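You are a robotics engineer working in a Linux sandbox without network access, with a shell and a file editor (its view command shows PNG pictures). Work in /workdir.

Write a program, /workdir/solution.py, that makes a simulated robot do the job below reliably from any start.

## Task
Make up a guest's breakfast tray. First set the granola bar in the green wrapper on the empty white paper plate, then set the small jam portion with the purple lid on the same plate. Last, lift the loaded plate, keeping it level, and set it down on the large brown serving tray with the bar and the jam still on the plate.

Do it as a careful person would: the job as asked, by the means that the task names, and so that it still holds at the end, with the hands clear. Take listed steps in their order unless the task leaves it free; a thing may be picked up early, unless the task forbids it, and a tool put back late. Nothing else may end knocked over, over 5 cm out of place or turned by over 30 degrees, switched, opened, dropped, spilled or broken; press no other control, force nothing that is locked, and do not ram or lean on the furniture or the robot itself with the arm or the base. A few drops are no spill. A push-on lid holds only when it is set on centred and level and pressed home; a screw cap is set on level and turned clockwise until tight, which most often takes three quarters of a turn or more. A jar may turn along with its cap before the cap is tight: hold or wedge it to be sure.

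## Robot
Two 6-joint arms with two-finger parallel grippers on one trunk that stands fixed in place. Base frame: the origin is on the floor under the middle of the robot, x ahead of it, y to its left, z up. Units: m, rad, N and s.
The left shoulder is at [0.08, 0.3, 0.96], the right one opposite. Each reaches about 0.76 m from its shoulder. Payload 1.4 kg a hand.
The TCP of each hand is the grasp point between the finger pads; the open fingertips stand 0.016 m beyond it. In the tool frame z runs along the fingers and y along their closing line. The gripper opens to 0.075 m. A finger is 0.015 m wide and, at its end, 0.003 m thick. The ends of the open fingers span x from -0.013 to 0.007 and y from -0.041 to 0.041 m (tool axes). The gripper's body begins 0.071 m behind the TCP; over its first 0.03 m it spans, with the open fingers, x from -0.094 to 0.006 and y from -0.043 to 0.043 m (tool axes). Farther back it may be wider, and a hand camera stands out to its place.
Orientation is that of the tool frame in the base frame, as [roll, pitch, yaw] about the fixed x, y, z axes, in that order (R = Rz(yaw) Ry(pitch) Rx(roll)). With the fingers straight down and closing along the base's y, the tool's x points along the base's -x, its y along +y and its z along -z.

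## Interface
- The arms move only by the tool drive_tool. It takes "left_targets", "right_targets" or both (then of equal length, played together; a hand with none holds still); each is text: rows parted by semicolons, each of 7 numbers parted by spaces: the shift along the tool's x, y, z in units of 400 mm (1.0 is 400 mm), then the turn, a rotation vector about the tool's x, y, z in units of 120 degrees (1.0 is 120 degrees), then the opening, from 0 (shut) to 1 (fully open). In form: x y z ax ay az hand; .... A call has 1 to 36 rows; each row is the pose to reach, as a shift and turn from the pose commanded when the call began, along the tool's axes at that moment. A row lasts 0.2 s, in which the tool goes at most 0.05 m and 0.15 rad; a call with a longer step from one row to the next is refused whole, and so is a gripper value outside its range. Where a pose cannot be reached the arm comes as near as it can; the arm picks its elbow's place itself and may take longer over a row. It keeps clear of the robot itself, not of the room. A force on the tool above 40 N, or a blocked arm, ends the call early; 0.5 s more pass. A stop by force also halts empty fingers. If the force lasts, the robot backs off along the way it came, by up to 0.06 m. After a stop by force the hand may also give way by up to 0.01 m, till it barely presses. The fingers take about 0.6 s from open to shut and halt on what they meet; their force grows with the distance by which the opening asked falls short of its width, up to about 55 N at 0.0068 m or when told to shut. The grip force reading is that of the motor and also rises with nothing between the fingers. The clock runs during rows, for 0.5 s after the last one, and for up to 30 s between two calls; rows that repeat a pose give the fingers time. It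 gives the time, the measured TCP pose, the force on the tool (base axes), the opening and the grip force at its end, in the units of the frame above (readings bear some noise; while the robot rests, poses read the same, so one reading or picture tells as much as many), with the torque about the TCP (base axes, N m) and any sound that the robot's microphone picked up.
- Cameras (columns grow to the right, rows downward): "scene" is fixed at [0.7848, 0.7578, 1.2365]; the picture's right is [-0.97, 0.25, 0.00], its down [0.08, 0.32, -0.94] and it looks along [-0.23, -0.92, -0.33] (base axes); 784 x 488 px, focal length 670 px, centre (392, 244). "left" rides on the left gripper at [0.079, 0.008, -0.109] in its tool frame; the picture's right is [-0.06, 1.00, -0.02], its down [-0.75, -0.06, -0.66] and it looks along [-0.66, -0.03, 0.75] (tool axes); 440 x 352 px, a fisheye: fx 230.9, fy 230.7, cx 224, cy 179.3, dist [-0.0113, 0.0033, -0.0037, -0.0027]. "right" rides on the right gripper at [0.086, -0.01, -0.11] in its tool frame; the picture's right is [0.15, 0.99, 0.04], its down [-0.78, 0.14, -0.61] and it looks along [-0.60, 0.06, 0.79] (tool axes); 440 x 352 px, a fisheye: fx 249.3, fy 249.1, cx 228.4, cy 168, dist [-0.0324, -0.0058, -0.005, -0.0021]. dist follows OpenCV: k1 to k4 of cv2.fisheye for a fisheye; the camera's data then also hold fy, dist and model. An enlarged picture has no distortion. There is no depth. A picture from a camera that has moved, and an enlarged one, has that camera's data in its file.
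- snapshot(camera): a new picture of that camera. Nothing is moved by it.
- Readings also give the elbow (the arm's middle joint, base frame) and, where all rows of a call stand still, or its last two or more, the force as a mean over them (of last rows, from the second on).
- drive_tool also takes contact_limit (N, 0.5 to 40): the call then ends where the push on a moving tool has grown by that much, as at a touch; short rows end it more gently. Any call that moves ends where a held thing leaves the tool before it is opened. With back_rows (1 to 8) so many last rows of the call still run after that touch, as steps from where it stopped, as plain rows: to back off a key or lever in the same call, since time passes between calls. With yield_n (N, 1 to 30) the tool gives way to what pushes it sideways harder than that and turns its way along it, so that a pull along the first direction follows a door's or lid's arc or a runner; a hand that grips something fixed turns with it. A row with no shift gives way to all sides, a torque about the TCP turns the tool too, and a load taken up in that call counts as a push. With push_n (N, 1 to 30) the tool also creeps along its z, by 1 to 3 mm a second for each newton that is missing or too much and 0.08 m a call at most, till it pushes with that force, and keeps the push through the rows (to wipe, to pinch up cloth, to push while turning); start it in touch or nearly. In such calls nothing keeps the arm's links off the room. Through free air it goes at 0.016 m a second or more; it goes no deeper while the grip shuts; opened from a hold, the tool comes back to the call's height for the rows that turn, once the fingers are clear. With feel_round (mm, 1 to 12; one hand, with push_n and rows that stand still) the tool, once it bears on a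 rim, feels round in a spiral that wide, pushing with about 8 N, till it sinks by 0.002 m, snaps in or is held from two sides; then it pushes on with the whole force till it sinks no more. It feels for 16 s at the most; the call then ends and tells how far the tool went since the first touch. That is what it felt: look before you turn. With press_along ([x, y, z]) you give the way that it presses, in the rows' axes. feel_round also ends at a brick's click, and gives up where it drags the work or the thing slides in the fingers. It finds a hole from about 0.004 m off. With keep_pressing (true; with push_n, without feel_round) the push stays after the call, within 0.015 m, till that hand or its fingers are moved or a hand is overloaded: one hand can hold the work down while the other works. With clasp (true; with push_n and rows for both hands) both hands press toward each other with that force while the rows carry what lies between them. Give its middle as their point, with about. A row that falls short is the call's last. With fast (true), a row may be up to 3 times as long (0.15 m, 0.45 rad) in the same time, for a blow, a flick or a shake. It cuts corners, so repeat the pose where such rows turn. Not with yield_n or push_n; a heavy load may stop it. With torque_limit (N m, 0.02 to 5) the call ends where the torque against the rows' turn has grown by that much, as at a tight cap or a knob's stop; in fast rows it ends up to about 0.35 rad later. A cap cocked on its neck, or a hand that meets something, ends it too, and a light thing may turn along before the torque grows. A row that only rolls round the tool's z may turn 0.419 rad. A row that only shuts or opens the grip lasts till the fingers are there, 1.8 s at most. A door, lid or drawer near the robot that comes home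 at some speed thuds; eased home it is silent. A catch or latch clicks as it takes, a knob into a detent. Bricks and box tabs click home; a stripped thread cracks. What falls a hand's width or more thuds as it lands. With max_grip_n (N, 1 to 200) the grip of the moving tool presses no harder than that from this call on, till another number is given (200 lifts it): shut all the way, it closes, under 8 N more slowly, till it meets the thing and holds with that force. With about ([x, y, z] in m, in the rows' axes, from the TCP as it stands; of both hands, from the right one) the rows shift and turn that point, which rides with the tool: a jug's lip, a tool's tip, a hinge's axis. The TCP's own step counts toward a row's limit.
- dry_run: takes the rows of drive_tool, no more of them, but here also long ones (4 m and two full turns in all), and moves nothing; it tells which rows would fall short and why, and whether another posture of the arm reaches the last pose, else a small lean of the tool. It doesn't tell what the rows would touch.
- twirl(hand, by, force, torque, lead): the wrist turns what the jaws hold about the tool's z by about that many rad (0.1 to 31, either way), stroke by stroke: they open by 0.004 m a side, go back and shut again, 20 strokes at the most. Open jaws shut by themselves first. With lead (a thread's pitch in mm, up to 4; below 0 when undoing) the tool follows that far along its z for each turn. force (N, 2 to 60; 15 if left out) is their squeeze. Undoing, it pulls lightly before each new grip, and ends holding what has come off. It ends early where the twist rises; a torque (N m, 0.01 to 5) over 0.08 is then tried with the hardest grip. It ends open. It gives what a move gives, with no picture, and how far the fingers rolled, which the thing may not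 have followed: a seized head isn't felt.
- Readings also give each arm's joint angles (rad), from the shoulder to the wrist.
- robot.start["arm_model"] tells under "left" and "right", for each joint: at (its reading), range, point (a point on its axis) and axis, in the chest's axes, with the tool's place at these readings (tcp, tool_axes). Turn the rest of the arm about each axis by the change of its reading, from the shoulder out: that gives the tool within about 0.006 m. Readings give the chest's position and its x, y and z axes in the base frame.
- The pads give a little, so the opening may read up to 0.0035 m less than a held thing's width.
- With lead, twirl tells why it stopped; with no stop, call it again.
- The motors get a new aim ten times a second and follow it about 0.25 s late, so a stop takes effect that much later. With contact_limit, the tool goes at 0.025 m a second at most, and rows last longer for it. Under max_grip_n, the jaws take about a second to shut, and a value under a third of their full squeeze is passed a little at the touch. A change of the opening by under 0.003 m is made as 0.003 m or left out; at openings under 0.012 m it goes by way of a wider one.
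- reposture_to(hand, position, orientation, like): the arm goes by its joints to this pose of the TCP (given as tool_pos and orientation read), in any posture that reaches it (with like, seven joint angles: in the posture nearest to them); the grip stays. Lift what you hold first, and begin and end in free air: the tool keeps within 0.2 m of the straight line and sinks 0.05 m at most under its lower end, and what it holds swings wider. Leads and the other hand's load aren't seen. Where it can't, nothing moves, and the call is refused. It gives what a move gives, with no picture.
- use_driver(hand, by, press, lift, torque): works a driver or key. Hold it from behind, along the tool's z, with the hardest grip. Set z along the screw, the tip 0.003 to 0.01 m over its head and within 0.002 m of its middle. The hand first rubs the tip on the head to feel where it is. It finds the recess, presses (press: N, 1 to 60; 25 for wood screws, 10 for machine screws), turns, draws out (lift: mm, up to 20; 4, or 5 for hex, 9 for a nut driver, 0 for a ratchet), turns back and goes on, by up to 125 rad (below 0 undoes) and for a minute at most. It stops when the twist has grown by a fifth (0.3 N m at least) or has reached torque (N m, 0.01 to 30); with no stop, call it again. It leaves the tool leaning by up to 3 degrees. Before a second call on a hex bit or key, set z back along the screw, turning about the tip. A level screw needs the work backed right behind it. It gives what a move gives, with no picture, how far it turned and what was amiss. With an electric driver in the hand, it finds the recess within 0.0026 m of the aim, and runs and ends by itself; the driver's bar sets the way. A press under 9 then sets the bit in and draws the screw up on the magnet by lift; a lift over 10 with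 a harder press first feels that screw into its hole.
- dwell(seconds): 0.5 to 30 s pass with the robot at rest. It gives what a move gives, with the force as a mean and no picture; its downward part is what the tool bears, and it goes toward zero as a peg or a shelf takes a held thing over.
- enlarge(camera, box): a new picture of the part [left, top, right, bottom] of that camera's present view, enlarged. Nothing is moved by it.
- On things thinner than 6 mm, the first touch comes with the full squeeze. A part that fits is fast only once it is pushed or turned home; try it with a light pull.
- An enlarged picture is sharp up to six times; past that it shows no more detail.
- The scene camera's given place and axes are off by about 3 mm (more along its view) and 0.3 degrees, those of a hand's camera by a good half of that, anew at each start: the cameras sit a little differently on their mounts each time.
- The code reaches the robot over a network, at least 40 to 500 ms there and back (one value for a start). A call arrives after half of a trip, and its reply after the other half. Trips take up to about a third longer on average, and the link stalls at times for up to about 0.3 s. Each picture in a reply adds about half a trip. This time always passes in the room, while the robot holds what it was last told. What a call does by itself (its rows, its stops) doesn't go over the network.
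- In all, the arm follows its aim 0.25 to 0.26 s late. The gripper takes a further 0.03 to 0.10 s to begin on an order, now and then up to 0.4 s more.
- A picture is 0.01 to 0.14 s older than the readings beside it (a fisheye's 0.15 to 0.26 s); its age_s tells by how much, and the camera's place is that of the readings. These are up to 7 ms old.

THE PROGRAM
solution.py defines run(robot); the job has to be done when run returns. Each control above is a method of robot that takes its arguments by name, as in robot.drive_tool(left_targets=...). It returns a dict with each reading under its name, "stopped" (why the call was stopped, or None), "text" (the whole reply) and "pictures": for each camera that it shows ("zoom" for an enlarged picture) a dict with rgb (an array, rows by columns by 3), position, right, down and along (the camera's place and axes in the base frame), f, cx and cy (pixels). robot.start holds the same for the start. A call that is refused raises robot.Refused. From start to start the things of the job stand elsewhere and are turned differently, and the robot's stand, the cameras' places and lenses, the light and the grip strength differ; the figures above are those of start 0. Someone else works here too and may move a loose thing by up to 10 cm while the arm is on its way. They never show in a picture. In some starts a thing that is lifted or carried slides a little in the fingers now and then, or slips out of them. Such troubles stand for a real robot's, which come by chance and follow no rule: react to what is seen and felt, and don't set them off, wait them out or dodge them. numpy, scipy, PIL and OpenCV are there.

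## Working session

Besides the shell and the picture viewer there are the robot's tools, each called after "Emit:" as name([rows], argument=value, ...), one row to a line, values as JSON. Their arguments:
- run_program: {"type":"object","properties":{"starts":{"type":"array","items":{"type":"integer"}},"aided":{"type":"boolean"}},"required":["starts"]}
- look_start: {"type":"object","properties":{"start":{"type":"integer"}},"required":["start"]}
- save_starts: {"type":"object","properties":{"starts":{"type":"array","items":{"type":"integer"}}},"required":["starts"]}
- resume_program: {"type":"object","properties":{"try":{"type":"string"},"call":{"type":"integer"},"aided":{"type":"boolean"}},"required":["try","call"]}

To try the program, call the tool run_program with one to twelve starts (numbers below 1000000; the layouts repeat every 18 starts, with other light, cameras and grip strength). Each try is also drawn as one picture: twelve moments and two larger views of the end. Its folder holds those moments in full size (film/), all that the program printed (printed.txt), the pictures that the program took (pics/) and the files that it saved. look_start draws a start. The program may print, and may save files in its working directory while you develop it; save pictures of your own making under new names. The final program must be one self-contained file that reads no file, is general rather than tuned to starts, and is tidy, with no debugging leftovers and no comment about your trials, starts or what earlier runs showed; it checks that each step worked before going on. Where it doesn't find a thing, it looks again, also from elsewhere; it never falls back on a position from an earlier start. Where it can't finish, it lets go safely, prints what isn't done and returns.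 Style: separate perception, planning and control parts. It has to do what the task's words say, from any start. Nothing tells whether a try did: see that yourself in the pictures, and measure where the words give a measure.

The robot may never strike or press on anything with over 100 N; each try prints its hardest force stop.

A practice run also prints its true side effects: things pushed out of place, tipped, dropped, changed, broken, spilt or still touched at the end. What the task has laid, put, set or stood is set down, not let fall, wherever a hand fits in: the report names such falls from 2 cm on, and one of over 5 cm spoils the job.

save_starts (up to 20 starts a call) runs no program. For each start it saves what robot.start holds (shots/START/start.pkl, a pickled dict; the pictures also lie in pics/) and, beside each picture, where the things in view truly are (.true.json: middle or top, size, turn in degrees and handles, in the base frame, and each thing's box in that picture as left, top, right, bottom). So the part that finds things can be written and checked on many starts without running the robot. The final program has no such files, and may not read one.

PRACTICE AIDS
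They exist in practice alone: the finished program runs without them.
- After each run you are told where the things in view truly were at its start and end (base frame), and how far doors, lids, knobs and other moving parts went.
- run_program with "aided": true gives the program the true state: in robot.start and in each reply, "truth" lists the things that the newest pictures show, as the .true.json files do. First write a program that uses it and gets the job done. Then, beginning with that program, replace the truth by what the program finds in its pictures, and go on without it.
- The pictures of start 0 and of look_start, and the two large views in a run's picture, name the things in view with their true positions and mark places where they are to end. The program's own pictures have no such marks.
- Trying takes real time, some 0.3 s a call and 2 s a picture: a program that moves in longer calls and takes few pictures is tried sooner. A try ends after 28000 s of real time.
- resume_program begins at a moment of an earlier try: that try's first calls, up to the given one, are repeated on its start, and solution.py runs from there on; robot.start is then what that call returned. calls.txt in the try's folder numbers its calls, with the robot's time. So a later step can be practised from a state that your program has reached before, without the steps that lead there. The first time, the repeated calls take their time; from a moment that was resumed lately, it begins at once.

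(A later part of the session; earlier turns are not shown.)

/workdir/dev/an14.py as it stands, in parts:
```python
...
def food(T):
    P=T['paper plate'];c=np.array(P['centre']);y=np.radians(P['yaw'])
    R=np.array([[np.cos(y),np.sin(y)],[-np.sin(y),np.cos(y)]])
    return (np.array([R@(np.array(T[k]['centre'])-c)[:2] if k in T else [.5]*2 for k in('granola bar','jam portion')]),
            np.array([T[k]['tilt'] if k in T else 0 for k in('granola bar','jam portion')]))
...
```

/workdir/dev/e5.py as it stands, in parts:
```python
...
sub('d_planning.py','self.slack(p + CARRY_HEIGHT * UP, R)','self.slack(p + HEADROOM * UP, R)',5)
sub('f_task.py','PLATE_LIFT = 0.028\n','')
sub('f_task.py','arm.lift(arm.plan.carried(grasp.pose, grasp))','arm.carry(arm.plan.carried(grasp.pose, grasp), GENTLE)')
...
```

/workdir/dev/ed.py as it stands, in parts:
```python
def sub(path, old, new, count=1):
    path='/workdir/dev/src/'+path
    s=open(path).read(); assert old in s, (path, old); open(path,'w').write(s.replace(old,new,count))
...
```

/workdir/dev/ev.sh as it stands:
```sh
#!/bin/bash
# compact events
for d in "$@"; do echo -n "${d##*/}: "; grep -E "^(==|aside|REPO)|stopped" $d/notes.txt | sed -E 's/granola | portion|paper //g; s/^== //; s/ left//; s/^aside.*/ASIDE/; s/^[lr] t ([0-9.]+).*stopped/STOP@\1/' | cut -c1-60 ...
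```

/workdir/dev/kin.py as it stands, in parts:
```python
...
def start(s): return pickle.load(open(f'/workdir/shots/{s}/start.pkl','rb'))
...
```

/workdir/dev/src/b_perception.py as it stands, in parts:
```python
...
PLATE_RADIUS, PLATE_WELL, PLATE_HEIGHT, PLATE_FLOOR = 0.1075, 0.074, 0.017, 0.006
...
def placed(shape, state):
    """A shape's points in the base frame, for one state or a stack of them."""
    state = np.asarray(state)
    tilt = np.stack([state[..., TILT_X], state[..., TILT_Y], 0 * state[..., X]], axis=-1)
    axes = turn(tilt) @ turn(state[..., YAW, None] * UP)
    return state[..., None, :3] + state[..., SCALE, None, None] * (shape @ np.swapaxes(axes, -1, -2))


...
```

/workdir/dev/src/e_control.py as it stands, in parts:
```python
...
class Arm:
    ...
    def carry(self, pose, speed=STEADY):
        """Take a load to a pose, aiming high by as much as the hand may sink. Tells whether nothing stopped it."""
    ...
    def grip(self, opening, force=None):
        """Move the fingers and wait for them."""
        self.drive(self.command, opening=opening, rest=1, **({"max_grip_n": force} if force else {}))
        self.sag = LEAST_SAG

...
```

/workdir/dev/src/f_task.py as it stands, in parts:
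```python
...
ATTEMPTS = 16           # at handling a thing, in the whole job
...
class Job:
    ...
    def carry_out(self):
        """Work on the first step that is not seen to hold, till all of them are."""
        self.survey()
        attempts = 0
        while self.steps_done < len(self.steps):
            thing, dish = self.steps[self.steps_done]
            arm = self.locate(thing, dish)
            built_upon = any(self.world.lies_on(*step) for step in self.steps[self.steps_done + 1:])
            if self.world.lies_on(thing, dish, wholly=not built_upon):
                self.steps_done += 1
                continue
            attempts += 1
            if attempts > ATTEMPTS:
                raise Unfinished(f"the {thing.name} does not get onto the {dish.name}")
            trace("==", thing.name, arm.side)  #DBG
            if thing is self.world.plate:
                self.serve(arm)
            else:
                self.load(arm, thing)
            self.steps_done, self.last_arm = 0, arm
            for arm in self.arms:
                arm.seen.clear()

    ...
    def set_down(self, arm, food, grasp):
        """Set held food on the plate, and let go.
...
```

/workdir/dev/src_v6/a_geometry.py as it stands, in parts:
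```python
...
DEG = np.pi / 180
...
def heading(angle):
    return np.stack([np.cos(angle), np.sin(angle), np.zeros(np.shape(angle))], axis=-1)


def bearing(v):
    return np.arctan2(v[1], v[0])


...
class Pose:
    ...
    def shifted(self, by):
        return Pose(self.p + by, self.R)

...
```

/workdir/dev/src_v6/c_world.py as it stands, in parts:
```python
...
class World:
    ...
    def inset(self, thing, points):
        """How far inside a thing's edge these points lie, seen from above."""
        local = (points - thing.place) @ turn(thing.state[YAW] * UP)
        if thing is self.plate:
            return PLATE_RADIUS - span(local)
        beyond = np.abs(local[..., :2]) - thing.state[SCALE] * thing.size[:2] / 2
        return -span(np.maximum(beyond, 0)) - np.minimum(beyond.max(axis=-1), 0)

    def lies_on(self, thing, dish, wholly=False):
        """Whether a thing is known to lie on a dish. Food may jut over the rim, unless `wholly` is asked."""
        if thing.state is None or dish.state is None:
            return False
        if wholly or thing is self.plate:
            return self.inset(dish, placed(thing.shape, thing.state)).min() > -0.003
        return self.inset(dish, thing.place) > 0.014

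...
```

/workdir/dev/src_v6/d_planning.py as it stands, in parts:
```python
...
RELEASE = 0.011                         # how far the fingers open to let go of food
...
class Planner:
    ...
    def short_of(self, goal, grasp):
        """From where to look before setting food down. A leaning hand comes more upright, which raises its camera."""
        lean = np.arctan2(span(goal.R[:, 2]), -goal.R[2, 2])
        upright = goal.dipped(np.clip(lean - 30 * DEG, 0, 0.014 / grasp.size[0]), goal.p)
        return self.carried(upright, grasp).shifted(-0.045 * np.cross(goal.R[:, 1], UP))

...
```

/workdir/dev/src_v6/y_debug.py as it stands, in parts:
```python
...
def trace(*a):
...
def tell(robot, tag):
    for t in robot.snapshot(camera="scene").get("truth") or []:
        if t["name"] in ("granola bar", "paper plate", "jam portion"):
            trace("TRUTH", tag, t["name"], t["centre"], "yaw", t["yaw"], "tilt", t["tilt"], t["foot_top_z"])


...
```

Emit:
run_program(starts=[41003,52117,63229,74341,85453,96565,107677,118789,129901,141013,152125,163238])

```text
start 41003: the program ran to its end; ended at 182 s after 120 calls; force stops 0; side effects: none; picture: runs/100_start41003/film.png
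truly, at the start (base frame, m): granola bar middle [0.581, 0.39, 0.865], turned -42.0 degrees; paper plate middle [0.633, 0.096, 0.865], turned -1.0 degrees; jam portion middle [0.574, 0.288, 0.864], turned 25.0 degrees; serving tray middle [0.755, -0.33, 0.866], turned 178.0 degrees
truly, at the end (base frame, m): granola bar middle [0.779, -0.31, 0.878], turned -39.0 degrees; paper plate middle [0.76, -0.324, 0.873], turned -22.0 degrees; jam portion middle [0.724, -0.351, 0.877], turned 85.0 degrees; serving tray middle [0.755, -0.33, 0.866], turned 178.0 degrees
truly, parts that move: crockery cupboard door turns from 0 (shut) to 100 (open) degrees: 13.5 at the start, 13.5 to 13.5 on the way, 13.5 at the end; upper cutlery drawer slides from 0 (shut) to 420 (open) mm: 0 at the start, 0 to 0 on the way, 0 at the end
Done: the plate stands on the tray with the granola bar and the jam on it.

start 52117: the program ran to its end; ended at 168 s after 126 calls; force stops 0; side effects: none; picture: runs/100_start52117/film.png
truly, at the start (base frame, m): granola bar middle [0.59, 0.297, 0.867], turned 114.0 degrees; paper plate middle [0.625, 0.01, 0.868], turned 100.0 degrees; jam portion middle [0.633, 0.18, 0.866], turned -114.0 degrees; serving tray middle [0.729, -0.358, 0.868], turned 90.0 degrees
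truly, at the end (base frame, m): granola bar middle [0.708, -0.353, 0.881], turned 87.0 degrees; paper plate middle [0.734, -0.356, 0.876], turned 46.0 degrees; jam portion middle [0.773, -0.354, 0.88], turned 167.0 degrees; serving tray middle [0.729, -0.358, 0.868], turned 90.0 degrees; plastic cup middle [0.819, 0.411, 0.904], turned 28.0 degrees
truly, parts that move: crockery cupboard door turns from 0 (shut) to 100 (open) degrees: 14.7 at the start, 14.7 to 14.7 on the way, 14.7 at the end; upper cutlery drawer slides from 0 (shut) to 420 (open) mm: 0 at the start, 0 to 0 on the way, 0 at the end
Done: the plate stands on the tray with the granola bar and the jam on it.

start 63229: the program ran to its end; ended at 163 s after 109 calls; force stops 0; side effects: none; picture: runs/100_start63229/film.png
truly, at the start (base frame, m): granola bar middle [0.68, 0.302, 0.882], turned 128.0 degrees; paper plate middle [0.584, 0.091, 0.882], turned 10.0 degrees; jam portion middle [0.558, 0.26, 0.881], turned -14.0 degrees; serving tray middle [0.701, -0.235, 0.883], turned 94.0 degrees; crockery cupboard door middle [0.445, 0.267, 0.49], turned to 16.9 degrees (shut 0.0, open 100.0); upper cutlery drawer middle [0.75, -0.424, 0.664], slid to 0.0 (shut 0.0, open 0.42)
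truly, at the end (base frame, m): granola bar middle [0.719, -0.232, 0.895], turned 96.0 degrees; paper plate middle [0.693, -0.233, 0.89], turned -46.0 degrees; jam portion middle [0.656, -0.233, 0.894], turned -158.0 degrees; serving tray middle [0.701, -0.235, 0.883], turned 94.0 degrees; plastic cup middle [0.83, 0.461, 0.918], turned 56.0 degrees
truly, parts that move: crockery cupboard door turns from 0 (shut) to 100 (open) degrees: 16.9 at the start, 16.9 to 16.9 on the way, 16.9 at the end; upper cutlery drawer slides from 0 (shut) to 420 (open) mm: 0 at the start, 0 to 0 on the way, 0 at the end
Done: the plate stands on the tray with the granola bar and the jam on it.

start 74341: the program ran to its end; ended at 267 s after 163 calls; force stops 0; side effects: none; picture: runs/100_start74341/film.png
truly, at the start (base frame, m): granola bar middle [0.531, 0.408, 0.871], turned -58.0 degrees; paper plate middle [0.603, 0.091, 0.872], turned 1.0 degrees; jam portion middle [0.61, 0.313, 0.87], turned 151.0 degrees; serving tray middle [0.745, -0.249, 0.872], turned -97.0 degrees
truly, at the end (base frame, m): granola bar middle [0.727, -0.27, 0.885], turned -40.0 degrees; paper plate middle [0.74, -0.242, 0.88], turned -11.0 degrees; jam portion middle [0.756, -0.217, 0.884], turned 41.0 degrees; serving tray middle [0.745, -0.249, 0.872], turned -97.0 degrees
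truly, parts that move: crockery cupboard door turns from 0 (shut) to 100 (open) degrees: 0 at the start, 0 to 0 on the way, 0 at the end; upper cutlery drawer slides from 0 (shut) to 420 (open) mm: 0 at the start, 0 to 0 on the way, 0 at the end
Done: the plate stands on the tray with the granola bar and the jam on it.

start 85453: the program ran to its end; ended at 230 s after 166 calls; force stops 0; side effects: none; picture: runs/100_start85453/film.png
truly, at the start (base frame, m): granola bar middle [0.59, 0.297, 0.867], turned 114.0 degrees; paper plate middle [0.625, 0.01, 0.868], turned 100.0 degrees; jam portion middle [0.633, 0.18, 0.866], turned -114.0 degrees; serving tray middle [0.73, -0.358, 0.868], turned 90.0 degrees; upper cutlery drawer middle [0.72, -0.507, 0.649], slid to 0.0 (shut 0.0, open 0.42)
truly, at the end (base frame, m): granola bar middle [0.703, -0.364, 0.881], turned 86.0 degrees; paper plate middle [0.736, -0.373, 0.876], turned 40.0 degrees; jam portion middle [0.744, -0.341, 0.88], turned 161.0 degrees; serving tray middle [0.729, -0.358, 0.868], turned 90.0 degrees; plastic cup middle [0.819, 0.412, 0.904], turned 28.0 degrees
truly, parts that move: upper cutlery drawer slides from 0 (shut) to 420 (open) mm: 0 at the start, 0 to 0 on the way, 0 at the end; crockery cupboard door turns from 0 (shut) to 100 (open) degrees: 14.7 at the start, 14.7 to 14.7 on the way, 14.7 at the end
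Done: the plate stands on the tray with the granola bar and the jam on it.

start 96565: the program ran to its end; ended at 159 s after 114 calls; force stops 0; side effects: none; picture: runs/100_start96565/film.png
truly, at the start (base frame, m): granola bar middle [0.68, 0.302, 0.882], turned 128.0 degrees; paper plate middle [0.584, 0.091, 0.882], turned 10.0 degrees; jam portion middle [0.558, 0.26, 0.881], turned -14.0 degrees; serving tray middle [0.701, -0.235, 0.883], turned 94.0 degrees; crockery cupboard door middle [0.445, 0.267, 0.49], turned to 16.9 degrees (shut 0.0, open 100.0); upper cutlery drawer middle [0.75, -0.424, 0.664], slid to 0.0 (shut 0.0, open 0.42)
truly, at the end (base frame, m): granola bar middle [0.724, -0.228, 0.895], turned 94.0 degrees; paper plate middle [0.701, -0.225, 0.89], turned -45.0 degrees; jam portion middle [0.663, -0.223, 0.894], turned -149.0 degrees; serving tray middle [0.701, -0.235, 0.883], turned 94.0 degrees; plastic cup middle [0.83, 0.461, 0.918], turned 56.0 degrees
truly, parts that move: crockery cupboard door turns from 0 (shut) to 100 (open) degrees: 16.9 at the start, 16.9 to 16.9 on the way, 16.9 at the end; upper cutlery drawer slides from 0 (shut) to 420 (open) mm: 0 at the start, 0 to 0 on the way, 0 at the end
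Done: the plate stands on the tray with the granola bar and the jam on it.

start 107677: the program ran to its end; ended at 186 s after 116 calls; force stops 0; side effects: none; picture: runs/100_start107677/film.png
truly, at the start (base frame, m): granola bar middle [0.531, 0.408, 0.871], turned -58.0 degrees; paper plate middle [0.603, 0.091, 0.872], turned 1.0 degrees; jam portion middle [0.61, 0.313, 0.87], turned 151.0 degrees; serving tray middle [0.745, -0.249, 0.872], turned -97.0 degrees
truly, at the end (base frame, m): granola bar middle [0.726, -0.268, 0.885], turned -38.0 degrees; paper plate middle [0.741, -0.245, 0.88], turned -9.0 degrees; jam portion middle [0.767, -0.23, 0.884], turned 35.0 degrees; serving tray middle [0.745, -0.249, 0.872], turned -97.0 degrees
truly, parts that move: crockery cupboard door turns from 0 (shut) to 100 (open) degrees: 0 at the start, 0 to 0 on the way, 0 at the end; upper cutlery drawer slides from 0 (shut) to 420 (open) mm: 0 at the start, 0 to 0 on the way, 0 at the end
Done: the plate stands on the tray with the granola bar and the jam on it.

start 118789: the program ran to its end; ended at 143 s after 108 calls; force stops 0; side effects: none; picture: runs/100_start118789/film.png
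truly, at the start (base frame, m): granola bar middle [0.59, 0.297, 0.867], turned 114.0 degrees; paper plate middle [0.625, 0.01, 0.868], turned 100.0 degrees; jam portion middle [0.633, 0.18, 0.866], turned -114.0 degrees; serving tray middle [0.73, -0.358, 0.868], turned 90.0 degrees
truly, at the end (base frame, m): granola bar middle [0.705, -0.369, 0.881], turned 80.0 degrees; paper plate middle [0.731, -0.371, 0.876], turned 40.0 degrees; jam portion middle [0.765, -0.381, 0.88], turned 153.0 degrees; serving tray middle [0.729, -0.358, 0.868], turned 90.0 degrees; plastic cup middle [0.819, 0.412, 0.904], turned 28.0 degrees
truly, parts that move: crockery cupboard door turns from 0 (shut) to 100 (open) degrees: 14.7 at the start, 14.7 to 14.7 on the way, 14.7 at the end; upper cutlery drawer slides from 0 (shut) to 420 (open) mm: 0 at the start, 0 to 0 on the way, 0 at the end
Done: the plate stands on the tray with the granola bar and the jam on it.

start 129901: the program ran to its end; ended at 159 s after 114 calls; force stops 0; side effects: none; picture: runs/100_start129901/film.png
truly, at the start (base frame, m): granola bar middle [0.68, 0.302, 0.882], turned 128.0 degrees; paper plate middle [0.584, 0.091, 0.882], turned 10.0 degrees; jam portion middle [0.558, 0.26, 0.881], turned -14.0 degrees; serving tray middle [0.701, -0.235, 0.883], turned 94.0 degrees; crockery cupboard door middle [0.445, 0.267, 0.49], turned to 16.9 degrees (shut 0.0, open 100.0); upper cutlery drawer middle [0.75, -0.424, 0.664], slid to 0.0 (shut 0.0, open 0.42)
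truly, at the end (base frame, m): granola bar middle [0.718, -0.219, 0.895], turned 98.0 degrees; paper plate middle [0.693, -0.224, 0.89], turned -45.0 degrees; jam portion middle [0.655, -0.236, 0.894], turned -157.0 degrees; serving tray middle [0.701, -0.235, 0.883], turned 94.0 degrees; plastic cup middle [0.83, 0.461, 0.918], turned 56.0 degrees
truly, parts that move: crockery cupboard door turns from 0 (shut) to 100 (open) degrees: 16.9 at the start, 16.9 to 16.9 on the way, 16.9 at the end; upper cutlery drawer slides from 0 (shut) to 420 (open) mm: 0 at the start, 0 to 0 on the way, 0 at the end
Done: the plate stands on the tray with the granola bar and the jam on it.

start 141013: the program ran to its end; ended at 171 s after 124 calls; force stops 0; side effects: none; picture: runs/100_start141013/film.png
truly, at the start (base frame, m): granola bar middle [0.531, 0.408, 0.871], turned -58.0 degrees; paper plate middle [0.603, 0.091, 0.872], turned 1.0 degrees; jam portion middle [0.61, 0.313, 0.87], turned 151.0 degrees; serving tray middle [0.745, -0.249, 0.872], turned -97.0 degrees
truly, at the end (base frame, m): granola bar middle [0.729, -0.266, 0.885], turned -38.0 degrees; paper plate middle [0.741, -0.243, 0.88], turned -9.0 degrees; jam portion middle [0.733, -0.168, 0.89], turned 39.0 degrees; serving tray middle [0.746, -0.249, 0.872], turned -97.0 degrees
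truly, parts that move: crockery cupboard door turns from 0 (shut) to 100 (open) degrees: 0 at the start, 0 to 0 on the way, 0 at the end; upper cutlery drawer slides from 0 (shut) to 420 (open) mm: 0 at the start, 0 to 0 on the way, 0 at the end
Done: the plate stands on the tray with the granola bar and the jam on it.

start 152125: the program ran to its end; ended at 167 s after 122 calls; force stops 0; side effects: none; picture: runs/100_start152125/film.png
truly, at the start (base frame, m): granola bar middle [0.59, 0.297, 0.867], turned 114.0 degrees; paper plate middle [0.625, 0.01, 0.868], turned 100.0 degrees; jam portion middle [0.633, 0.18, 0.866], turned -114.0 degrees; serving tray middle [0.73, -0.358, 0.868], turned 90.0 degrees; crockery cupboard door middle [0.493, 0.213, 0.475], turned to 14.7 degrees (shut 0.0, open 100.0); plastic cup middle [0.819, 0.412, 0.904], turned 28.0 degrees; upper cutlery drawer middle [0.72, -0.507, 0.649], slid to 0.0 (shut 0.0, open 0.42)
truly, at the end (base frame, m): granola bar middle [0.708, -0.376, 0.881], turned 88.0 degrees; paper plate middle [0.732, -0.37, 0.876], turned 41.0 degrees; jam portion middle [0.769, -0.374, 0.88], turned 153.0 degrees; serving tray middle [0.729, -0.358, 0.868], turned 90.0 degrees; plastic cup middle [0.819, 0.412, 0.904], turned 28.0 degrees
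truly, parts that move: crockery cupboard door turns from 0 (shut) to 100 (open) degrees: 14.7 at the start, 14.7 to 14.7 on the way, 14.7 at the end; upper cutlery drawer slides from 0 (shut) to 420 (open) mm: 0 at the start, 0 to 0 on the way, 0 at the end
Done: the plate stands on the tray with the granola bar and the jam on it.

start 163238: the program ran to its end; ended at 162 s after 107 calls; force stops 0; side effects: none; picture: runs/100_start163238/film.png
truly, at the start (base frame, m): granola bar middle [0.6, 0.286, 0.876], turned -178.0 degrees; paper plate middle [0.583, -0.004, 0.876], turned -106.0 degrees; jam portion middle [0.568, 0.206, 0.874], turned -121.0 degrees; serving tray middle [0.725, -0.353, 0.877], turned -104.0 degrees; upper cutlery drawer middle [0.671, -0.489, 0.658], slid to 0.0 (shut 0.0, open 0.42); crockery cupboard door middle [0.545, 0.243, 0.483], turned to 0.0 degrees (shut 0.0, open 100.0)
truly, at the end (base frame, m): granola bar middle [0.711, -0.36, 0.889], turned 139.0 degrees; paper plate middle [0.729, -0.344, 0.884], turned -123.0 degrees; jam portion middle [0.748, -0.319, 0.888], turned -152.0 degrees; serving tray middle [0.725, -0.353, 0.877], turned -104.0 degrees; plastic cup middle [0.833, 0.486, 0.915], turned 37.0 degrees
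truly, parts that move: upper cutlery drawer slides from 0 (shut) to 420 (open) mm: 0 at the start, 0 to 0 on the way, 0 at the end; crockery cupboard door turns from 0 (shut) to 100 (open) degrees: 0 at the start, 0 to 0 on the way, 0 at the end
Done: the plate stands on the tray with the granola bar and the jam on it.
```

Emit:
run_program(starts=[900000,900001,900002,900003,900004,900005,900006,900008,900010,900012,900014,900016])

```text
start 900000: the simulator could not run this start; take another

start 900001: the simulator could not run this start; take another

start 900002: the simulator could not run this start; take another

start 900003: the simulator could not run this start; take another

start 900004: the simulator could not run this start; take another

start 900005: the simulator could not run this start; take another

start 900006: the simulator could not run this start; take another

start 900008: the simulator could not run this start; take another

start 900010: the simulator could not run this start; take another

start 900012: the simulator could not run this start; take another

start 900014: the simulator could not run this start; take another

start 900016: the simulator could not run this start; take another
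```

View /workdir/runs/100_start141013/film.png

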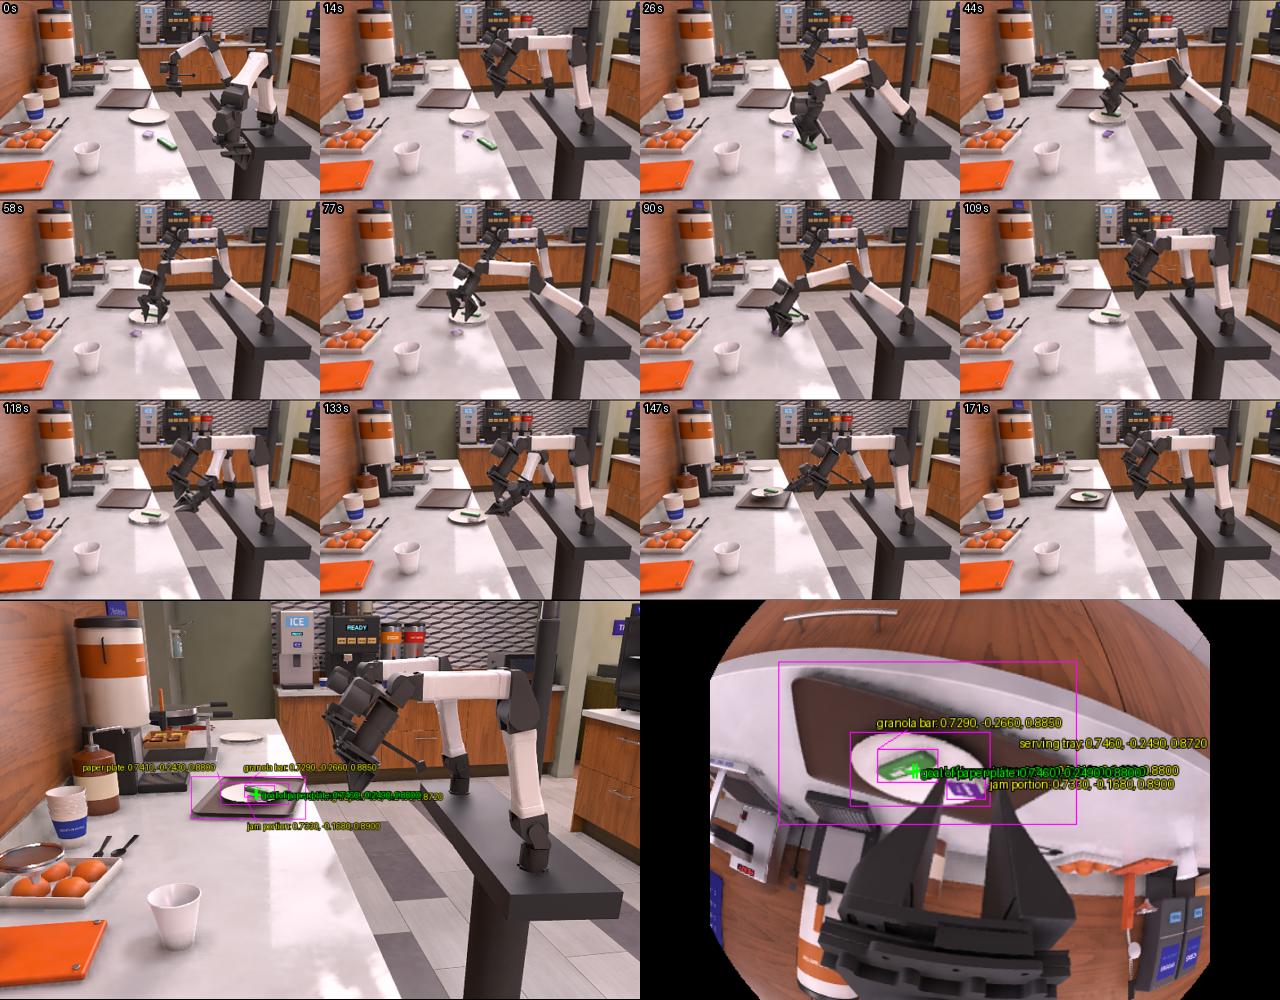

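```bash
cd /workdir/dev; grep -n "def lies_on" -A22 src/c_world.py; grep -n "^PLATE_\|^TRAY_" src/*.py
```

```text
258:    def lies_on(self, thing, dish, wholly=False):
259-        """Whether a thing is known to lie on a dish. Food may jut over the rim, unless `wholly` is asked."""
260-        if thing.state is None or dish.state is None:
261-            return False
262-        if wholly or thing is self.plate:
263-            return self.inset(dish, placed(thing.shape, thing.state)).min() > -0.003
264-        return self.inset(dish, thing.place) > 0.014
265-
266-    def resting(self, food, place):
267-        """The state of a piece of food that lies at this place, and the doubt about it."""
268-        height = float(self.ground(place))
269-        scale = 1.0 if food.state is None or food is self.bar else food.state[SCALE]
270-        on_dish = height > self.counter
271-        lift, tilt = (0.003, 3 * DEG) if on_dish else (0.001, 0)
272-        return (np.array([*place[:2], height, 0, scale, 0, 0]),
273-                np.array([0.1, 0.1, lift, 1, food.scale_doubt, tilt, tilt]))
274-
275-    def load_of(self, dish):
276-        return [food for food in self.food if self.lies_on(food, dish)]
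277-
278-    def carry_plate(self, place):
279-        """Take it that the plate has come to this place, with its load."""
280-        by = place - self.plate.place
src/b_perception.py:5:PLATE_RADIUS, PLATE_WELL, PLATE_HEIGHT, PLATE_FLOOR = 0.1075, 0.074, 0.017, 0.006
src/b_perception.py:6:TRAY_SIZE, TRAY_WALL, TRAY_FLOOR = np.array([0.4, 0.3, 0.018]), 0.014, 0.008
src/e_control.py:7:PLATE_GRIPS = (7.0, 7.9, 10.0, 12.0, 15.0)    # the pinch shuts softly and tightens by steps, so as not to jolt the food
```

```bash
cd /workdir/runs/100_start141013; awk '$2>84 && $2<116' calls.txt | tr '\n' ';'; ls pics/*_left.png | tr '\n' ' '; python3 -c "
from PIL import Image
import glob
fs=sorted(glob.glob('pics/*_left.png'))[-6:]
ims=[Image.open(f).convert('RGB') for f in fs]
W,H=ims[0].size
M=Image.new('RGB',(W*3,H*2))
for i,im in enumerate(ims): M.paste(im,((i%3)*W,(i//3)*H))
M.save('/workdir/dev/m349.png')"; cd /workdir/dev; ls x*.py; grep -l "set_down" x*.py
```

```text
61 84.1 s snapshot;62 86.0 s drive_tool;63 87.0 s drive_tool;64 87.0 s snapshot;65 88.2 s drive_tool;66 89.0 s drive_tool;67 89.7 s drive_tool;68 90.5 s drive_tool;69 91.3 s drive_tool;70 94.2 s drive_tool;71 96.1 s drive_tool;72 102.6 s drive_tool;73 103.6 s drive_tool;74 105.3 s drive_tool;75 105.4 s snapshot;76 107.8 s drive_tool;77 109.4 s drive_tool;78 109.4 s snapshot;79 110.9 s snapshot;pics/000_left.png pics/008_left.png pics/010_left.png pics/013_left.png pics/024_left.png pics/039_left.png pics/042_left.png pics/046_left.png pics/050_left.png pics/052_left.png pics/055_left.png pics/071_left.png pics/074_left.png pics/077_left.png pics/091_left.png x1.py
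x10.py
x11.py
x12.py
x13.py
x14.py
x15.py
x16.py
x17.py
x18.py
x19.py
x2.py
x20.py
x3.py
x4.py
x4_base.py
x5.py
x6.py
x7.py
x7_base.py
x8.py
x9.py
```

View /workdir/dev/m349.png

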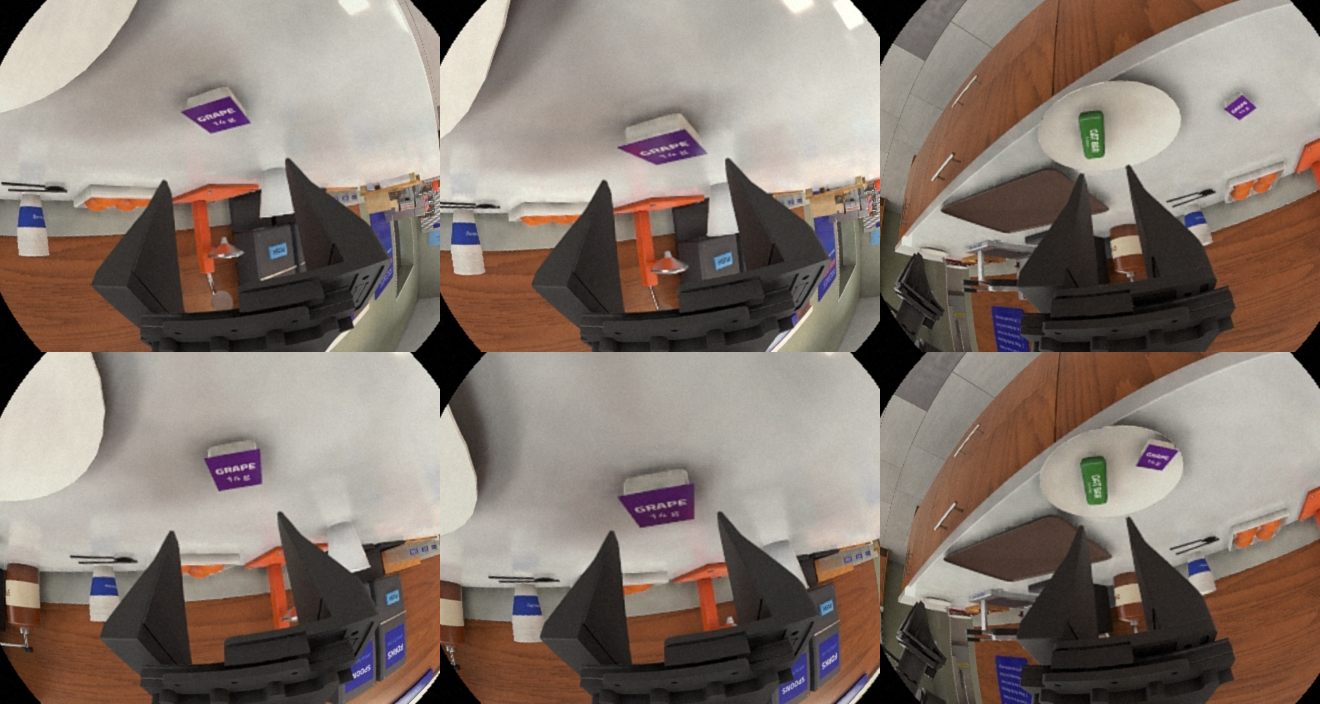

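```bash
cd /workdir/dev; cp -r src src_v3; python3 - <<'EOF'
from ed import *
sub('c_world.py', '''    def lies_on(self, thing, dish, wholly=False):
        """Whether a thing is known to lie on a dish. Food may jut over the rim, unless `wholly` is asked."""
        if thing.state is None or dish.state is None:
            return False
        if wholly or thing is self.plate:
            return self.inset(dish, placed(thing.shape, thing.state)).min() > -0.003
        return self.inset(dish, thing.place) > 0.014
''', '''    def lies_on(self, thing, dish, neatly=False):
        """Whether a thing is known to lie on a dish. Food may lie out by the rim, unless `neatly` is asked."""
        if thing.state is None or dish.state is None:
            return False
        middle, edge = self.inset(dish, thing.place), self.inset(dish, placed(thing.shape, thing.state)).min()
        if neatly or thing is self.plate:
            return middle > PLATE_RADIUS - PLATE_WELL + 0.01 and edge > -0.003
        return middle > 0.014
''')
sub('f_task.py', 'wholly=not built_upon', 'neatly=not built_upon and attempts < ATTEMPTS - 4')
EOF
grep -n "wholly" src/*.py
cat > x21.py <<'EOF'


def closeup(*a, **k):
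    pass


def watch(*a, **k):
    pass


DROPS = {}
_set_down = Job.set_down


def dropping(self, arm, food, grasp):
    rnd = np.random.default_rng(int(self.robot.start["left_tool_pos"][0] * 1e4) + len(DROPS))
    if food in DROPS or not grasp.firm:
        _set_down(self, arm, food, grasp)
        return tell(self.robot, "set")
    DROPS[food] = 1
    goal = arm.plan.set_down(food, grasp)
    pose = arm.plan.short_of(goal, grasp)
    plate = self.world.plate.place
    way = bearing(food.place - plate) + rnd.uniform(-25, 80) * DEG
    spot = plate + rnd.uniform(.066, .085) * heading(way)
    arm.carry(pose.shifted((spot - (pose @ grasp.held).p) * [1, 1, 0]))
    arm.grip(arm.width + RELEASE)
    trace("== DROP")
    tell(self.robot, "drop")


Job.set_down = dropping
EOF
./mk.sh x21.py && python3 -c "import sys; sys.path.insert(0,'..'); import solution"
```

```text
(no output)
```

Emit:
run_program(starts=[0,1,2,3,5,6,8,10,11,12,15,17], aided=true)

```text
start 0: the program ran to its end; ended at 177 s after 130 calls; force stops 0; side effects: none; picture: runs/102_start0/film.png
truly, at the start (base frame, m): granola bar middle [0.638, 0.21, 0.872], turned -77.0 degrees; paper plate middle [0.537, 0.028, 0.873], turned -17.0 degrees; jam portion middle [0.503, 0.225, 0.871], turned -74.0 degrees; serving tray middle [0.705, -0.324, 0.873], turned -102.0 degrees; plastic cup middle [0.748, 0.445, 0.911], turned 29.0 degrees; upper cutlery drawer middle [0.679, -0.481, 0.654], slid to 0.0 (shut 0.0, open 0.42); crockery cupboard door middle [0.487, 0.238, 0.48], turned to 0.0 degrees (shut 0.0, open 100.0)
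truly, at the end (base frame, m): granola bar middle [0.679, -0.334, 0.886], turned -38.0 degrees; paper plate middle [0.697, -0.315, 0.881], turned -33.0 degrees; jam portion middle [0.673, -0.269, 0.884], turned 169.0 degrees; serving tray middle [0.705, -0.324, 0.873], turned -102.0 degrees; plastic cup middle [0.748, 0.445, 0.911], turned 29.0 degrees
truly, parts that move: upper cutlery drawer slides from 0 (shut) to 420 (open) mm: 0 at the start, 0 to 0 on the way, 0 at the end; crockery cupboard door turns from 0 (shut) to 100 (open) degrees: 0 at the start, 0 to 0 on the way, 0 at the end
Done: the plate stands on the tray with the granola bar and the jam on it.

start 1: the program ran to its end; ended at 218 s after 158 calls; force stops 0; side effects: none; picture: runs/102_start1/film.png
truly, at the start (base frame, m): granola bar middle [0.531, 0.408, 0.871], turned -58.0 degrees; paper plate middle [0.603, 0.091, 0.872], turned 1.0 degrees; jam portion middle [0.61, 0.313, 0.87], turned 151.0 degrees; serving tray middle [0.745, -0.249, 0.872], turned -97.0 degrees
truly, at the end (base frame, m): granola bar middle [0.723, -0.27, 0.885], turned -34.0 degrees; paper plate middle [0.74, -0.251, 0.88], turned -4.0 degrees; jam portion middle [0.751, -0.22, 0.884], turned 41.0 degrees; serving tray middle [0.745, -0.249, 0.872], turned -97.0 degrees
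truly, parts that move: crockery cupboard door turns from 0 (shut) to 100 (open) degrees: 0 at the start, 0 to 0 on the way, 0 at the end; upper cutlery drawer slides from 0 (shut) to 420 (open) mm: 0 at the start, 0 to 0 on the way, 0 at the end
Done: the plate stands on the tray with the granola bar and the jam on it.

start 2: the program ran to its end; ended at 171 s after 121 calls; force stops 0; side effects: top jam on the floor; top jam was dropped, not set down; picture: runs/102_start2/film.png
truly, at the start (base frame, m): granola bar middle [0.642, 0.194, 0.868], turned 125.0 degrees; paper plate middle [0.635, -0.051, 0.869], turned 11.0 degrees; jam portion middle [0.672, 0.099, 0.867], turned -32.0 degrees; serving tray middle [0.739, -0.441, 0.869], turned -92.0 degrees
truly, at the end (base frame, m): granola bar middle [0.622, -0.064, 0.874], turned 139.0 degrees; paper plate middle [0.648, -0.051, 0.869], turned 18.0 degrees; jam portion middle [0.349, 0.057, 0.002], turned 19.0 degrees; serving tray middle [0.739, -0.441, 0.869], turned -92.0 degrees
truly, parts that move: crockery cupboard door turns from 0 (shut) to 100 (open) degrees: 0 at the start, 0 to 0 on the way, 0 at the end
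Stopped: cannot find the jam portion.
Not done, or not seen to be: the jam portion on the plate.
Not done, or not seen to be: the plate on the tray.

start 3: the program ran to its end; ended at 76 s after 44 calls; force stops 0; side effects: bar on the floor; bar was dropped, not set down; picture: runs/102_start3/film.png
truly, at the start (base frame, m): granola bar middle [0.631, 0.41, 0.877], turned 173.0 degrees; paper plate middle [0.595, 0.055, 0.878], turned 12.0 degrees; jam portion middle [0.621, 0.313, 0.877], turned -135.0 degrees; serving tray middle [0.638, -0.36, 0.878], turned 94.0 degrees; upper cutlery drawer middle [0.72, -0.456, 0.659], slid to 0.0 (shut 0.0, open 0.42)
truly, at the end (base frame, m): granola bar middle [0.372, -0.092, 0.012], turned 64.0 degrees; paper plate middle [0.596, 0.05, 0.878], turned 10.0 degrees; jam portion middle [0.621, 0.313, 0.877], turned -135.0 degrees; serving tray middle [0.638, -0.36, 0.878], turned 94.0 degrees
truly, parts that move: upper cutlery drawer slides from 0 (shut) to 420 (open) mm: 0 at the start, 0 to 0 on the way, 0 at the end
Stopped: cannot find the granola bar.
Not done, or not seen to be: the granola bar on the plate.
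Not done, or not seen to be: the jam portion on the plate.
Not done, or not seen to be: the plate on the tray.

start 5: the program ran to its end; ended at 254 s after 176 calls; force stops 0; side effects: none; picture: runs/102_start5/film.png
truly, at the start (base frame, m): granola bar middle [0.661, 0.325, 0.866], turned 39.0 degrees; paper plate middle [0.596, -0.014, 0.866], turned -13.0 degrees; jam portion middle [0.75, 0.144, 0.865], turned 117.0 degrees; serving tray middle [0.635, -0.419, 0.867], turned 12.0 degrees
truly, at the end (base frame, m): granola bar middle [0.64, -0.414, 0.879], turned -39.0 degrees; paper plate middle [0.63, -0.423, 0.874], turned -32.0 degrees; jam portion middle [0.65, -0.374, 0.879], turned 51.0 degrees; serving tray middle [0.635, -0.419, 0.867], turned 12.0 degrees; plastic cup middle [0.882, 0.336, 0.902], turned 52.0 degrees
truly, parts that move: crockery cupboard door turns from 0 (shut) to 100 (open) degrees: 16.6 at the start, 16.6 to 16.6 on the way, 16.6 at the end; upper cutlery drawer slides from 0 (shut) to 420 (open) mm: 0 at the start, 0 to 0 on the way, 0 at the end
Done: the plate stands on the tray with the granola bar and the jam on it.

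start 6: the program ran to its end; ended at 272 s after 158 calls; force stops 0; side effects: none; picture: runs/102_start6/film.png
truly, at the start (base frame, m): granola bar middle [0.543, 0.289, 0.869], turned 173.0 degrees; paper plate middle [0.553, 0.086, 0.87], turned -5.0 degrees; jam portion middle [0.664, 0.33, 0.868], turned -116.0 degrees; serving tray middle [0.68, -0.353, 0.87], turned 14.0 degrees; upper cutlery drawer middle [0.713, -0.412, 0.651], slid to 0.0 (shut 0.0, open 0.42)
truly, at the end (base frame, m): granola bar middle [0.663, -0.349, 0.883], turned 134.0 degrees; paper plate middle [0.686, -0.346, 0.878], turned -28.0 degrees; jam portion middle [0.715, -0.316, 0.882], turned 90.0 degrees; serving tray middle [0.68, -0.353, 0.87], turned 14.0 degrees
truly, parts that move: upper cutlery drawer slides from 0 (shut) to 420 (open) mm: 0 at the start, 0 to 0 on the way, 0 at the end; crockery cupboard door turns from 0 (shut) to 100 (open) degrees: 0 at the start, 0 to 0 on the way, 0 at the end
Done: the plate stands on the tray with the granola bar and the jam on it.

start 8: the program ran to its end; ended at 223 s after 142 calls; force stops 0; side effects: none; picture: runs/102_start8/film.png
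truly, at the start (base frame, m): granola bar middle [0.515, 0.358, 0.875], turned -109.0 degrees; paper plate middle [0.578, 0.138, 0.876], turned -171.0 degrees; jam portion middle [0.585, 0.383, 0.875], turned -1.0 degrees; serving tray middle [0.727, -0.167, 0.876], turned -174.0 degrees; upper cutlery drawer middle [0.67, -0.387, 0.658], slid to 0.0837 (shut 0.0, open 0.42); plastic fork middle [0.709, -0.239, 0.627], turned -83.0 degrees; plastic fork middle [0.735, -0.237, 0.627], turned -83.0 degrees; plastic fork tray middle [0.735, -0.236, 0.633], turned -84.0 degrees; plastic fork middle [0.727, -0.399, 0.627], turned -83.0 degrees; plastic fork middle [0.693, -0.081, 0.627], turned -83.0 degrees
truly, at the end (base frame, m): granola bar middle [0.718, -0.185, 0.889], turned 139.0 degrees; paper plate middle [0.731, -0.169, 0.884], turned 169.0 degrees; jam portion middle [0.709, -0.117, 0.896], turned -172.0 degrees; serving tray middle [0.727, -0.167, 0.876], turned -174.0 degrees; upper cutlery drawer middle [0.67, -0.387, 0.658], slid to 0.0837 (shut 0.0, open 0.42)
truly, parts that move: upper cutlery drawer slides from 0 (shut) to 420 (open) mm: 83.7 at the start, 83.7 to 83.7 on the way, 83.7 at the end; crockery cupboard door turns from 0 (shut) to 100 (open) degrees: 0 at the start, 0 to 0 on the way, 0 at the end
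Done: the plate stands on the tray with the granola bar and the jam on it.

start 10: the program ran to its end; ended at 99 s after 66 calls; force stops 0; side effects: bar tipped; bar on the floor; picture: runs/102_start10/film.png
truly, at the start (base frame, m): granola bar middle [0.523, 0.32, 0.869], turned 95.0 degrees; paper plate middle [0.532, 0.009, 0.87], turned 1.0 degrees; jam portion middle [0.524, 0.189, 0.868], turned -114.0 degrees; serving tray middle [0.692, -0.327, 0.87], turned 78.0 degrees; upper cutlery drawer middle [0.671, -0.501, 0.652], slid to 0.0 (shut 0.0, open 0.42)
truly, at the end (base frame, m): paper plate middle [0.511, 0.006, 0.87], turned 0.0 degrees; jam portion middle [0.524, 0.189, 0.868], turned -114.0 degrees; serving tray middle [0.692, -0.327, 0.87], turned 78.0 degrees; plastic cup middle [0.762, 0.443, 0.906], turned 40.0 degrees
truly, parts that move: upper cutlery drawer slides from 0 (shut) to 420 (open) mm: 0 at the start, 0 to 0 on the way, 0 at the end; crockery cupboard door turns from 0 (shut) to 100 (open) degrees: 0 at the start, 0 to 0 on the way, 0 at the end
Stopped: cannot find the granola bar.
Not done, or not seen to be: the granola bar on the plate.
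Not done, or not seen to be: the jam portion on the plate.
Not done, or not seen to be: the plate on the tray.

start 11: the program ran to its end; ended at 265 s after 147 calls; force stops 0; side effects: none; picture: runs/102_start11/film.png
truly, at the start (base frame, m): granola bar middle [0.653, 0.269, 0.883], turned 35.0 degrees; paper plate middle [0.597, -0.031, 0.883], turned 172.0 degrees; jam portion middle [0.581, 0.127, 0.881], turned -84.0 degrees; serving tray middle [0.699, -0.378, 0.884], turned -79.0 degrees; crockery cupboard door middle [0.562, 0.192, 0.49], turned to 0.0 degrees (shut 0.0, open 100.0); upper cutlery drawer middle [0.698, -0.538, 0.665], slid to 0.0 (shut 0.0, open 0.42)
truly, at the end (base frame, m): granola bar middle [0.681, -0.371, 0.896], turned -90.0 degrees; paper plate middle [0.706, -0.379, 0.891], turned 111.0 degrees; jam portion middle [0.722, -0.334, 0.895], turned 160.0 degrees; serving tray middle [0.699, -0.378, 0.884], turned -79.0 degrees; plastic cup middle [0.892, 0.356, 0.92], turned 71.0 degrees
truly, parts that move: crockery cupboard door turns from 0 (shut) to 100 (open) degrees: 0 at the start, 0 to 0 on the way, 0 at the end; upper cutlery drawer slides from 0 (shut) to 420 (open) mm: 0 at the start, 0 to 0 on the way, 0 at the end
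Done: the plate stands on the tray with the granola bar and the jam on it.

start 12: the program ran to its end; ended at 267 s after 182 calls; force stops 0; side effects: none; picture: runs/102_start12/film.png
truly, at the start (base frame, m): granola bar middle [0.62, 0.213, 0.88], turned 31.0 degrees; paper plate middle [0.54, -0.074, 0.881], turned -19.0 degrees; jam portion middle [0.598, 0.079, 0.879], turned -147.0 degrees; serving tray middle [0.578, -0.497, 0.881], turned -92.0 degrees; upper cutlery drawer middle [0.601, -0.593, 0.662], slid to 0.0 (shut 0.0, open 0.42); crockery cupboard door middle [0.523, 0.146, 0.488], turned to 0.0 degrees (shut 0.0, open 100.0)
truly, at the end (base frame, m): granola bar middle [0.613, -0.519, 0.894], turned -99.0 degrees; paper plate middle [0.59, -0.508, 0.889], turned -89.0 degrees; jam portion middle [0.562, -0.511, 0.892], turned 147.0 degrees; serving tray middle [0.578, -0.497, 0.881], turned -92.0 degrees; plastic cup middle [0.859, 0.333, 0.915], turned 71.0 degrees; upper cutlery drawer middle [0.601, -0.593, 0.662], slid to 0.0 (shut 0.0, open 0.42)
truly, parts that move: upper cutlery drawer slides from 0 (shut) to 420 (open) mm: 0 at the start, 0 to 0 on the way, 0 at the end; crockery cupboard door turns from 0 (shut) to 100 (open) degrees: 0 at the start, 0 to 0 on the way, 0 at the end
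Done: the plate stands on the tray with the granola bar and the jam on it.

start 15: the program ran to its end; ended at 242 s after 132 calls; force stops 0; side effects: none; picture: runs/102_start15/film.png
truly, at the start (base frame, m): granola bar middle [0.624, 0.203, 0.878], turned -142.0 degrees; paper plate middle [0.621, 0.02, 0.878], turned 12.0 degrees; jam portion middle [0.724, 0.186, 0.876], turned 83.0 degrees; serving tray middle [0.729, -0.314, 0.879], turned -81.0 degrees; upper cutlery drawer middle [0.666, -0.495, 0.66], slid to 0.0498 (shut 0.0, open 0.42); plastic fork tray middle [0.755, -0.357, 0.636], turned -93.0 degrees
truly, at the end (base frame, m): granola bar middle [0.602, 0.003, 0.885], turned 146.0 degrees; paper plate middle [0.63, 0.024, 0.878], turned 19.0 degrees; jam portion middle [0.603, 0.142, 0.887], turned 43.0 degrees; serving tray middle [0.729, -0.314, 0.879], turned -81.0 degrees
truly, parts that move: upper cutlery drawer slides from 0 (shut) to 420 (open) mm: 49.8 at the start, 49.8 to 49.8 on the way, 49.8 at the end; crockery cupboard door turns from 0 (shut) to 100 (open) degrees: 0 at the start, 0 to 0 on the way, 0 at the end
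Stopped: cannot find the jam portion.
Not done, or not seen to be: the jam portion on the plate.
Not done, or not seen to be: the plate on the tray.

start 17: the program ran to its end; ended at 312 s after 188 calls; force stops 0; side effects: none; picture: runs/102_start17/film.png
truly, at the start (base frame, m): granola bar middle [0.581, 0.39, 0.865], turned -42.0 degrees; paper plate middle [0.633, 0.096, 0.865], turned -1.0 degrees; jam portion middle [0.574, 0.288, 0.864], turned 25.0 degrees; serving tray middle [0.755, -0.33, 0.866], turned 178.0 degrees
truly, at the end (base frame, m): granola bar middle [0.753, -0.35, 0.878], turned -47.0 degrees; paper plate middle [0.771, -0.326, 0.873], turned -14.0 degrees; jam portion middle [0.774, -0.287, 0.877], turned 30.0 degrees; serving tray middle [0.755, -0.33, 0.866], turned 178.0 degrees
truly, parts that move: crockery cupboard door turns from 0 (shut) to 100 (open) degrees: 13.5 at the start, 13.5 to 13.5 on the way, 13.5 at the end; upper cutlery drawer slides from 0 (shut) to 420 (open) mm: 0 at the start, 0 to 0 on the way, 0 at the end
Done: the plate stands on the tray with the granola bar and the jam on it.
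```

```bash
cd /workdir/dev; cp final_v3.py ../solution.py; R=$(ls -d ../runs/1* | tail -1 | cut -d_ -f1); ./ev.sh ${R}_*; for d in ${R}_*; do echo ${d##*/}; python3 - $d <<'EOF'
import sys,re,numpy as np
L=[l for l in open(sys.argv[1]+'/notes.txt') if l.startswith('TRUTH')]
out=[];T={}
for l in L:
    m=re.match(r'TRUTH (\w+) (\w+) \w+ \[(.*?)\] yaw (\S+) tilt (\S+)',l)
    T[m[2]]=(np.array(eval(m[3])),m[5])
    if len(T)==3:
        out.append(m[1]+' '+' '.join(f"{k[0]}{np.linalg.norm((T[k][0]-T['paper'][0])[:2])*1e3:.0f}/{T[k][1]}" for k in('granola','jam')));T={}
print('   ','; '.join(out))
EOF
done
```

```text
102_start0: bar;put bar;DROP;bar;put bar;jam;put jam;DROP;plate right;put plate;
102_start1: bar;put bar;DROP;bar;put bar;jam;put jam;DROP;jam;put jam;plate right;put plate;
102_start10: bar;put bar;DROP;bar;
102_start11: bar;put bar;DROP;bar;put bar;jam;put jam;DROP;plate right;put plate;
102_start12: bar;STOP@31.1 in row 7 (left hand): the held thing the tool; the;bar;put bar;STOP@58.9 in row 10 (left hand): the held thing the tool; th;DROP;bar;put bar;jam;put jam;DROP;jam right;put jam;plate right;put plate;
102_start15: bar;put bar;DROP;bar;put bar;jam;put jam;DROP;jam right;
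102_start17: bar;STOP@37.8 in row 7 (left hand): the held thing the tool; the;bar;put bar;STOP@72.2 in row 10 (left hand): the held thing the tool; th;DROP;bar;put bar;jam;put jam;DROP;jam;put jam;plate right;put plate;
102_start2: bar;put bar;DROP;bar;put bar;jam;STOP@95.7 in row 7 (left hand): the held thing the tool; the;jam;put jam;DROP;
102_start3: bar;put bar;DROP;
102_start5: bar;put bar;DROP;bar;bar;put bar;jam;ASIDE;jam;put jam;DROP;jam;jam;plate right;put plate;
102_start6: bar;put bar;DROP;bar;put bar;jam;put jam;DROP;jam;put jam;plate right;put plate;
102_start8: bar;put bar;DROP;bar;put bar;jam;put jam;DROP;plate right;put plate;
102_start0
    drop g100/14 j196/0; set g28/0 j196/0; drop g28/0 j53/1
102_start1
    drop g68/7 j222/0; set g30/0 j219/0; drop g30/0 j81/6; set g27/0 j38/0
102_start10
    drop g83/9 j180/0
102_start11
    drop g97/8 j151/0; set g27/0 j170/0; drop g27/0 j51/0
102_start12
    drop g257/0 j164/0; set g29/0 j164/0; drop g29/0 j83/20; set g24/0 j29/0
102_start15
    drop g82/9 j196/0; set g35/6 j187/0; drop g35/5 j121/25
102_start17
    drop g225/0 j200/0; set g32/0 j200/0; drop g32/0 j79/14; set g31/0 j41/0
102_start2
    drop g84/9 j154/0; set g29/0 j152/0; drop g29/0 j256/100
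102_start3
    drop g205/68 j264/0
102_start5
    drop g132/12 j221/0; set g29/0 j221/0; drop g27/0 j77/14
102_start6
    drop g83/9 j268/0; set g28/0 j268/0; drop g28/0 j77/15; set g25/0 j40/0
102_start8
    drop g134/0 j246/0; set g23/0 j246/0; drop g23/0 j59/17
```

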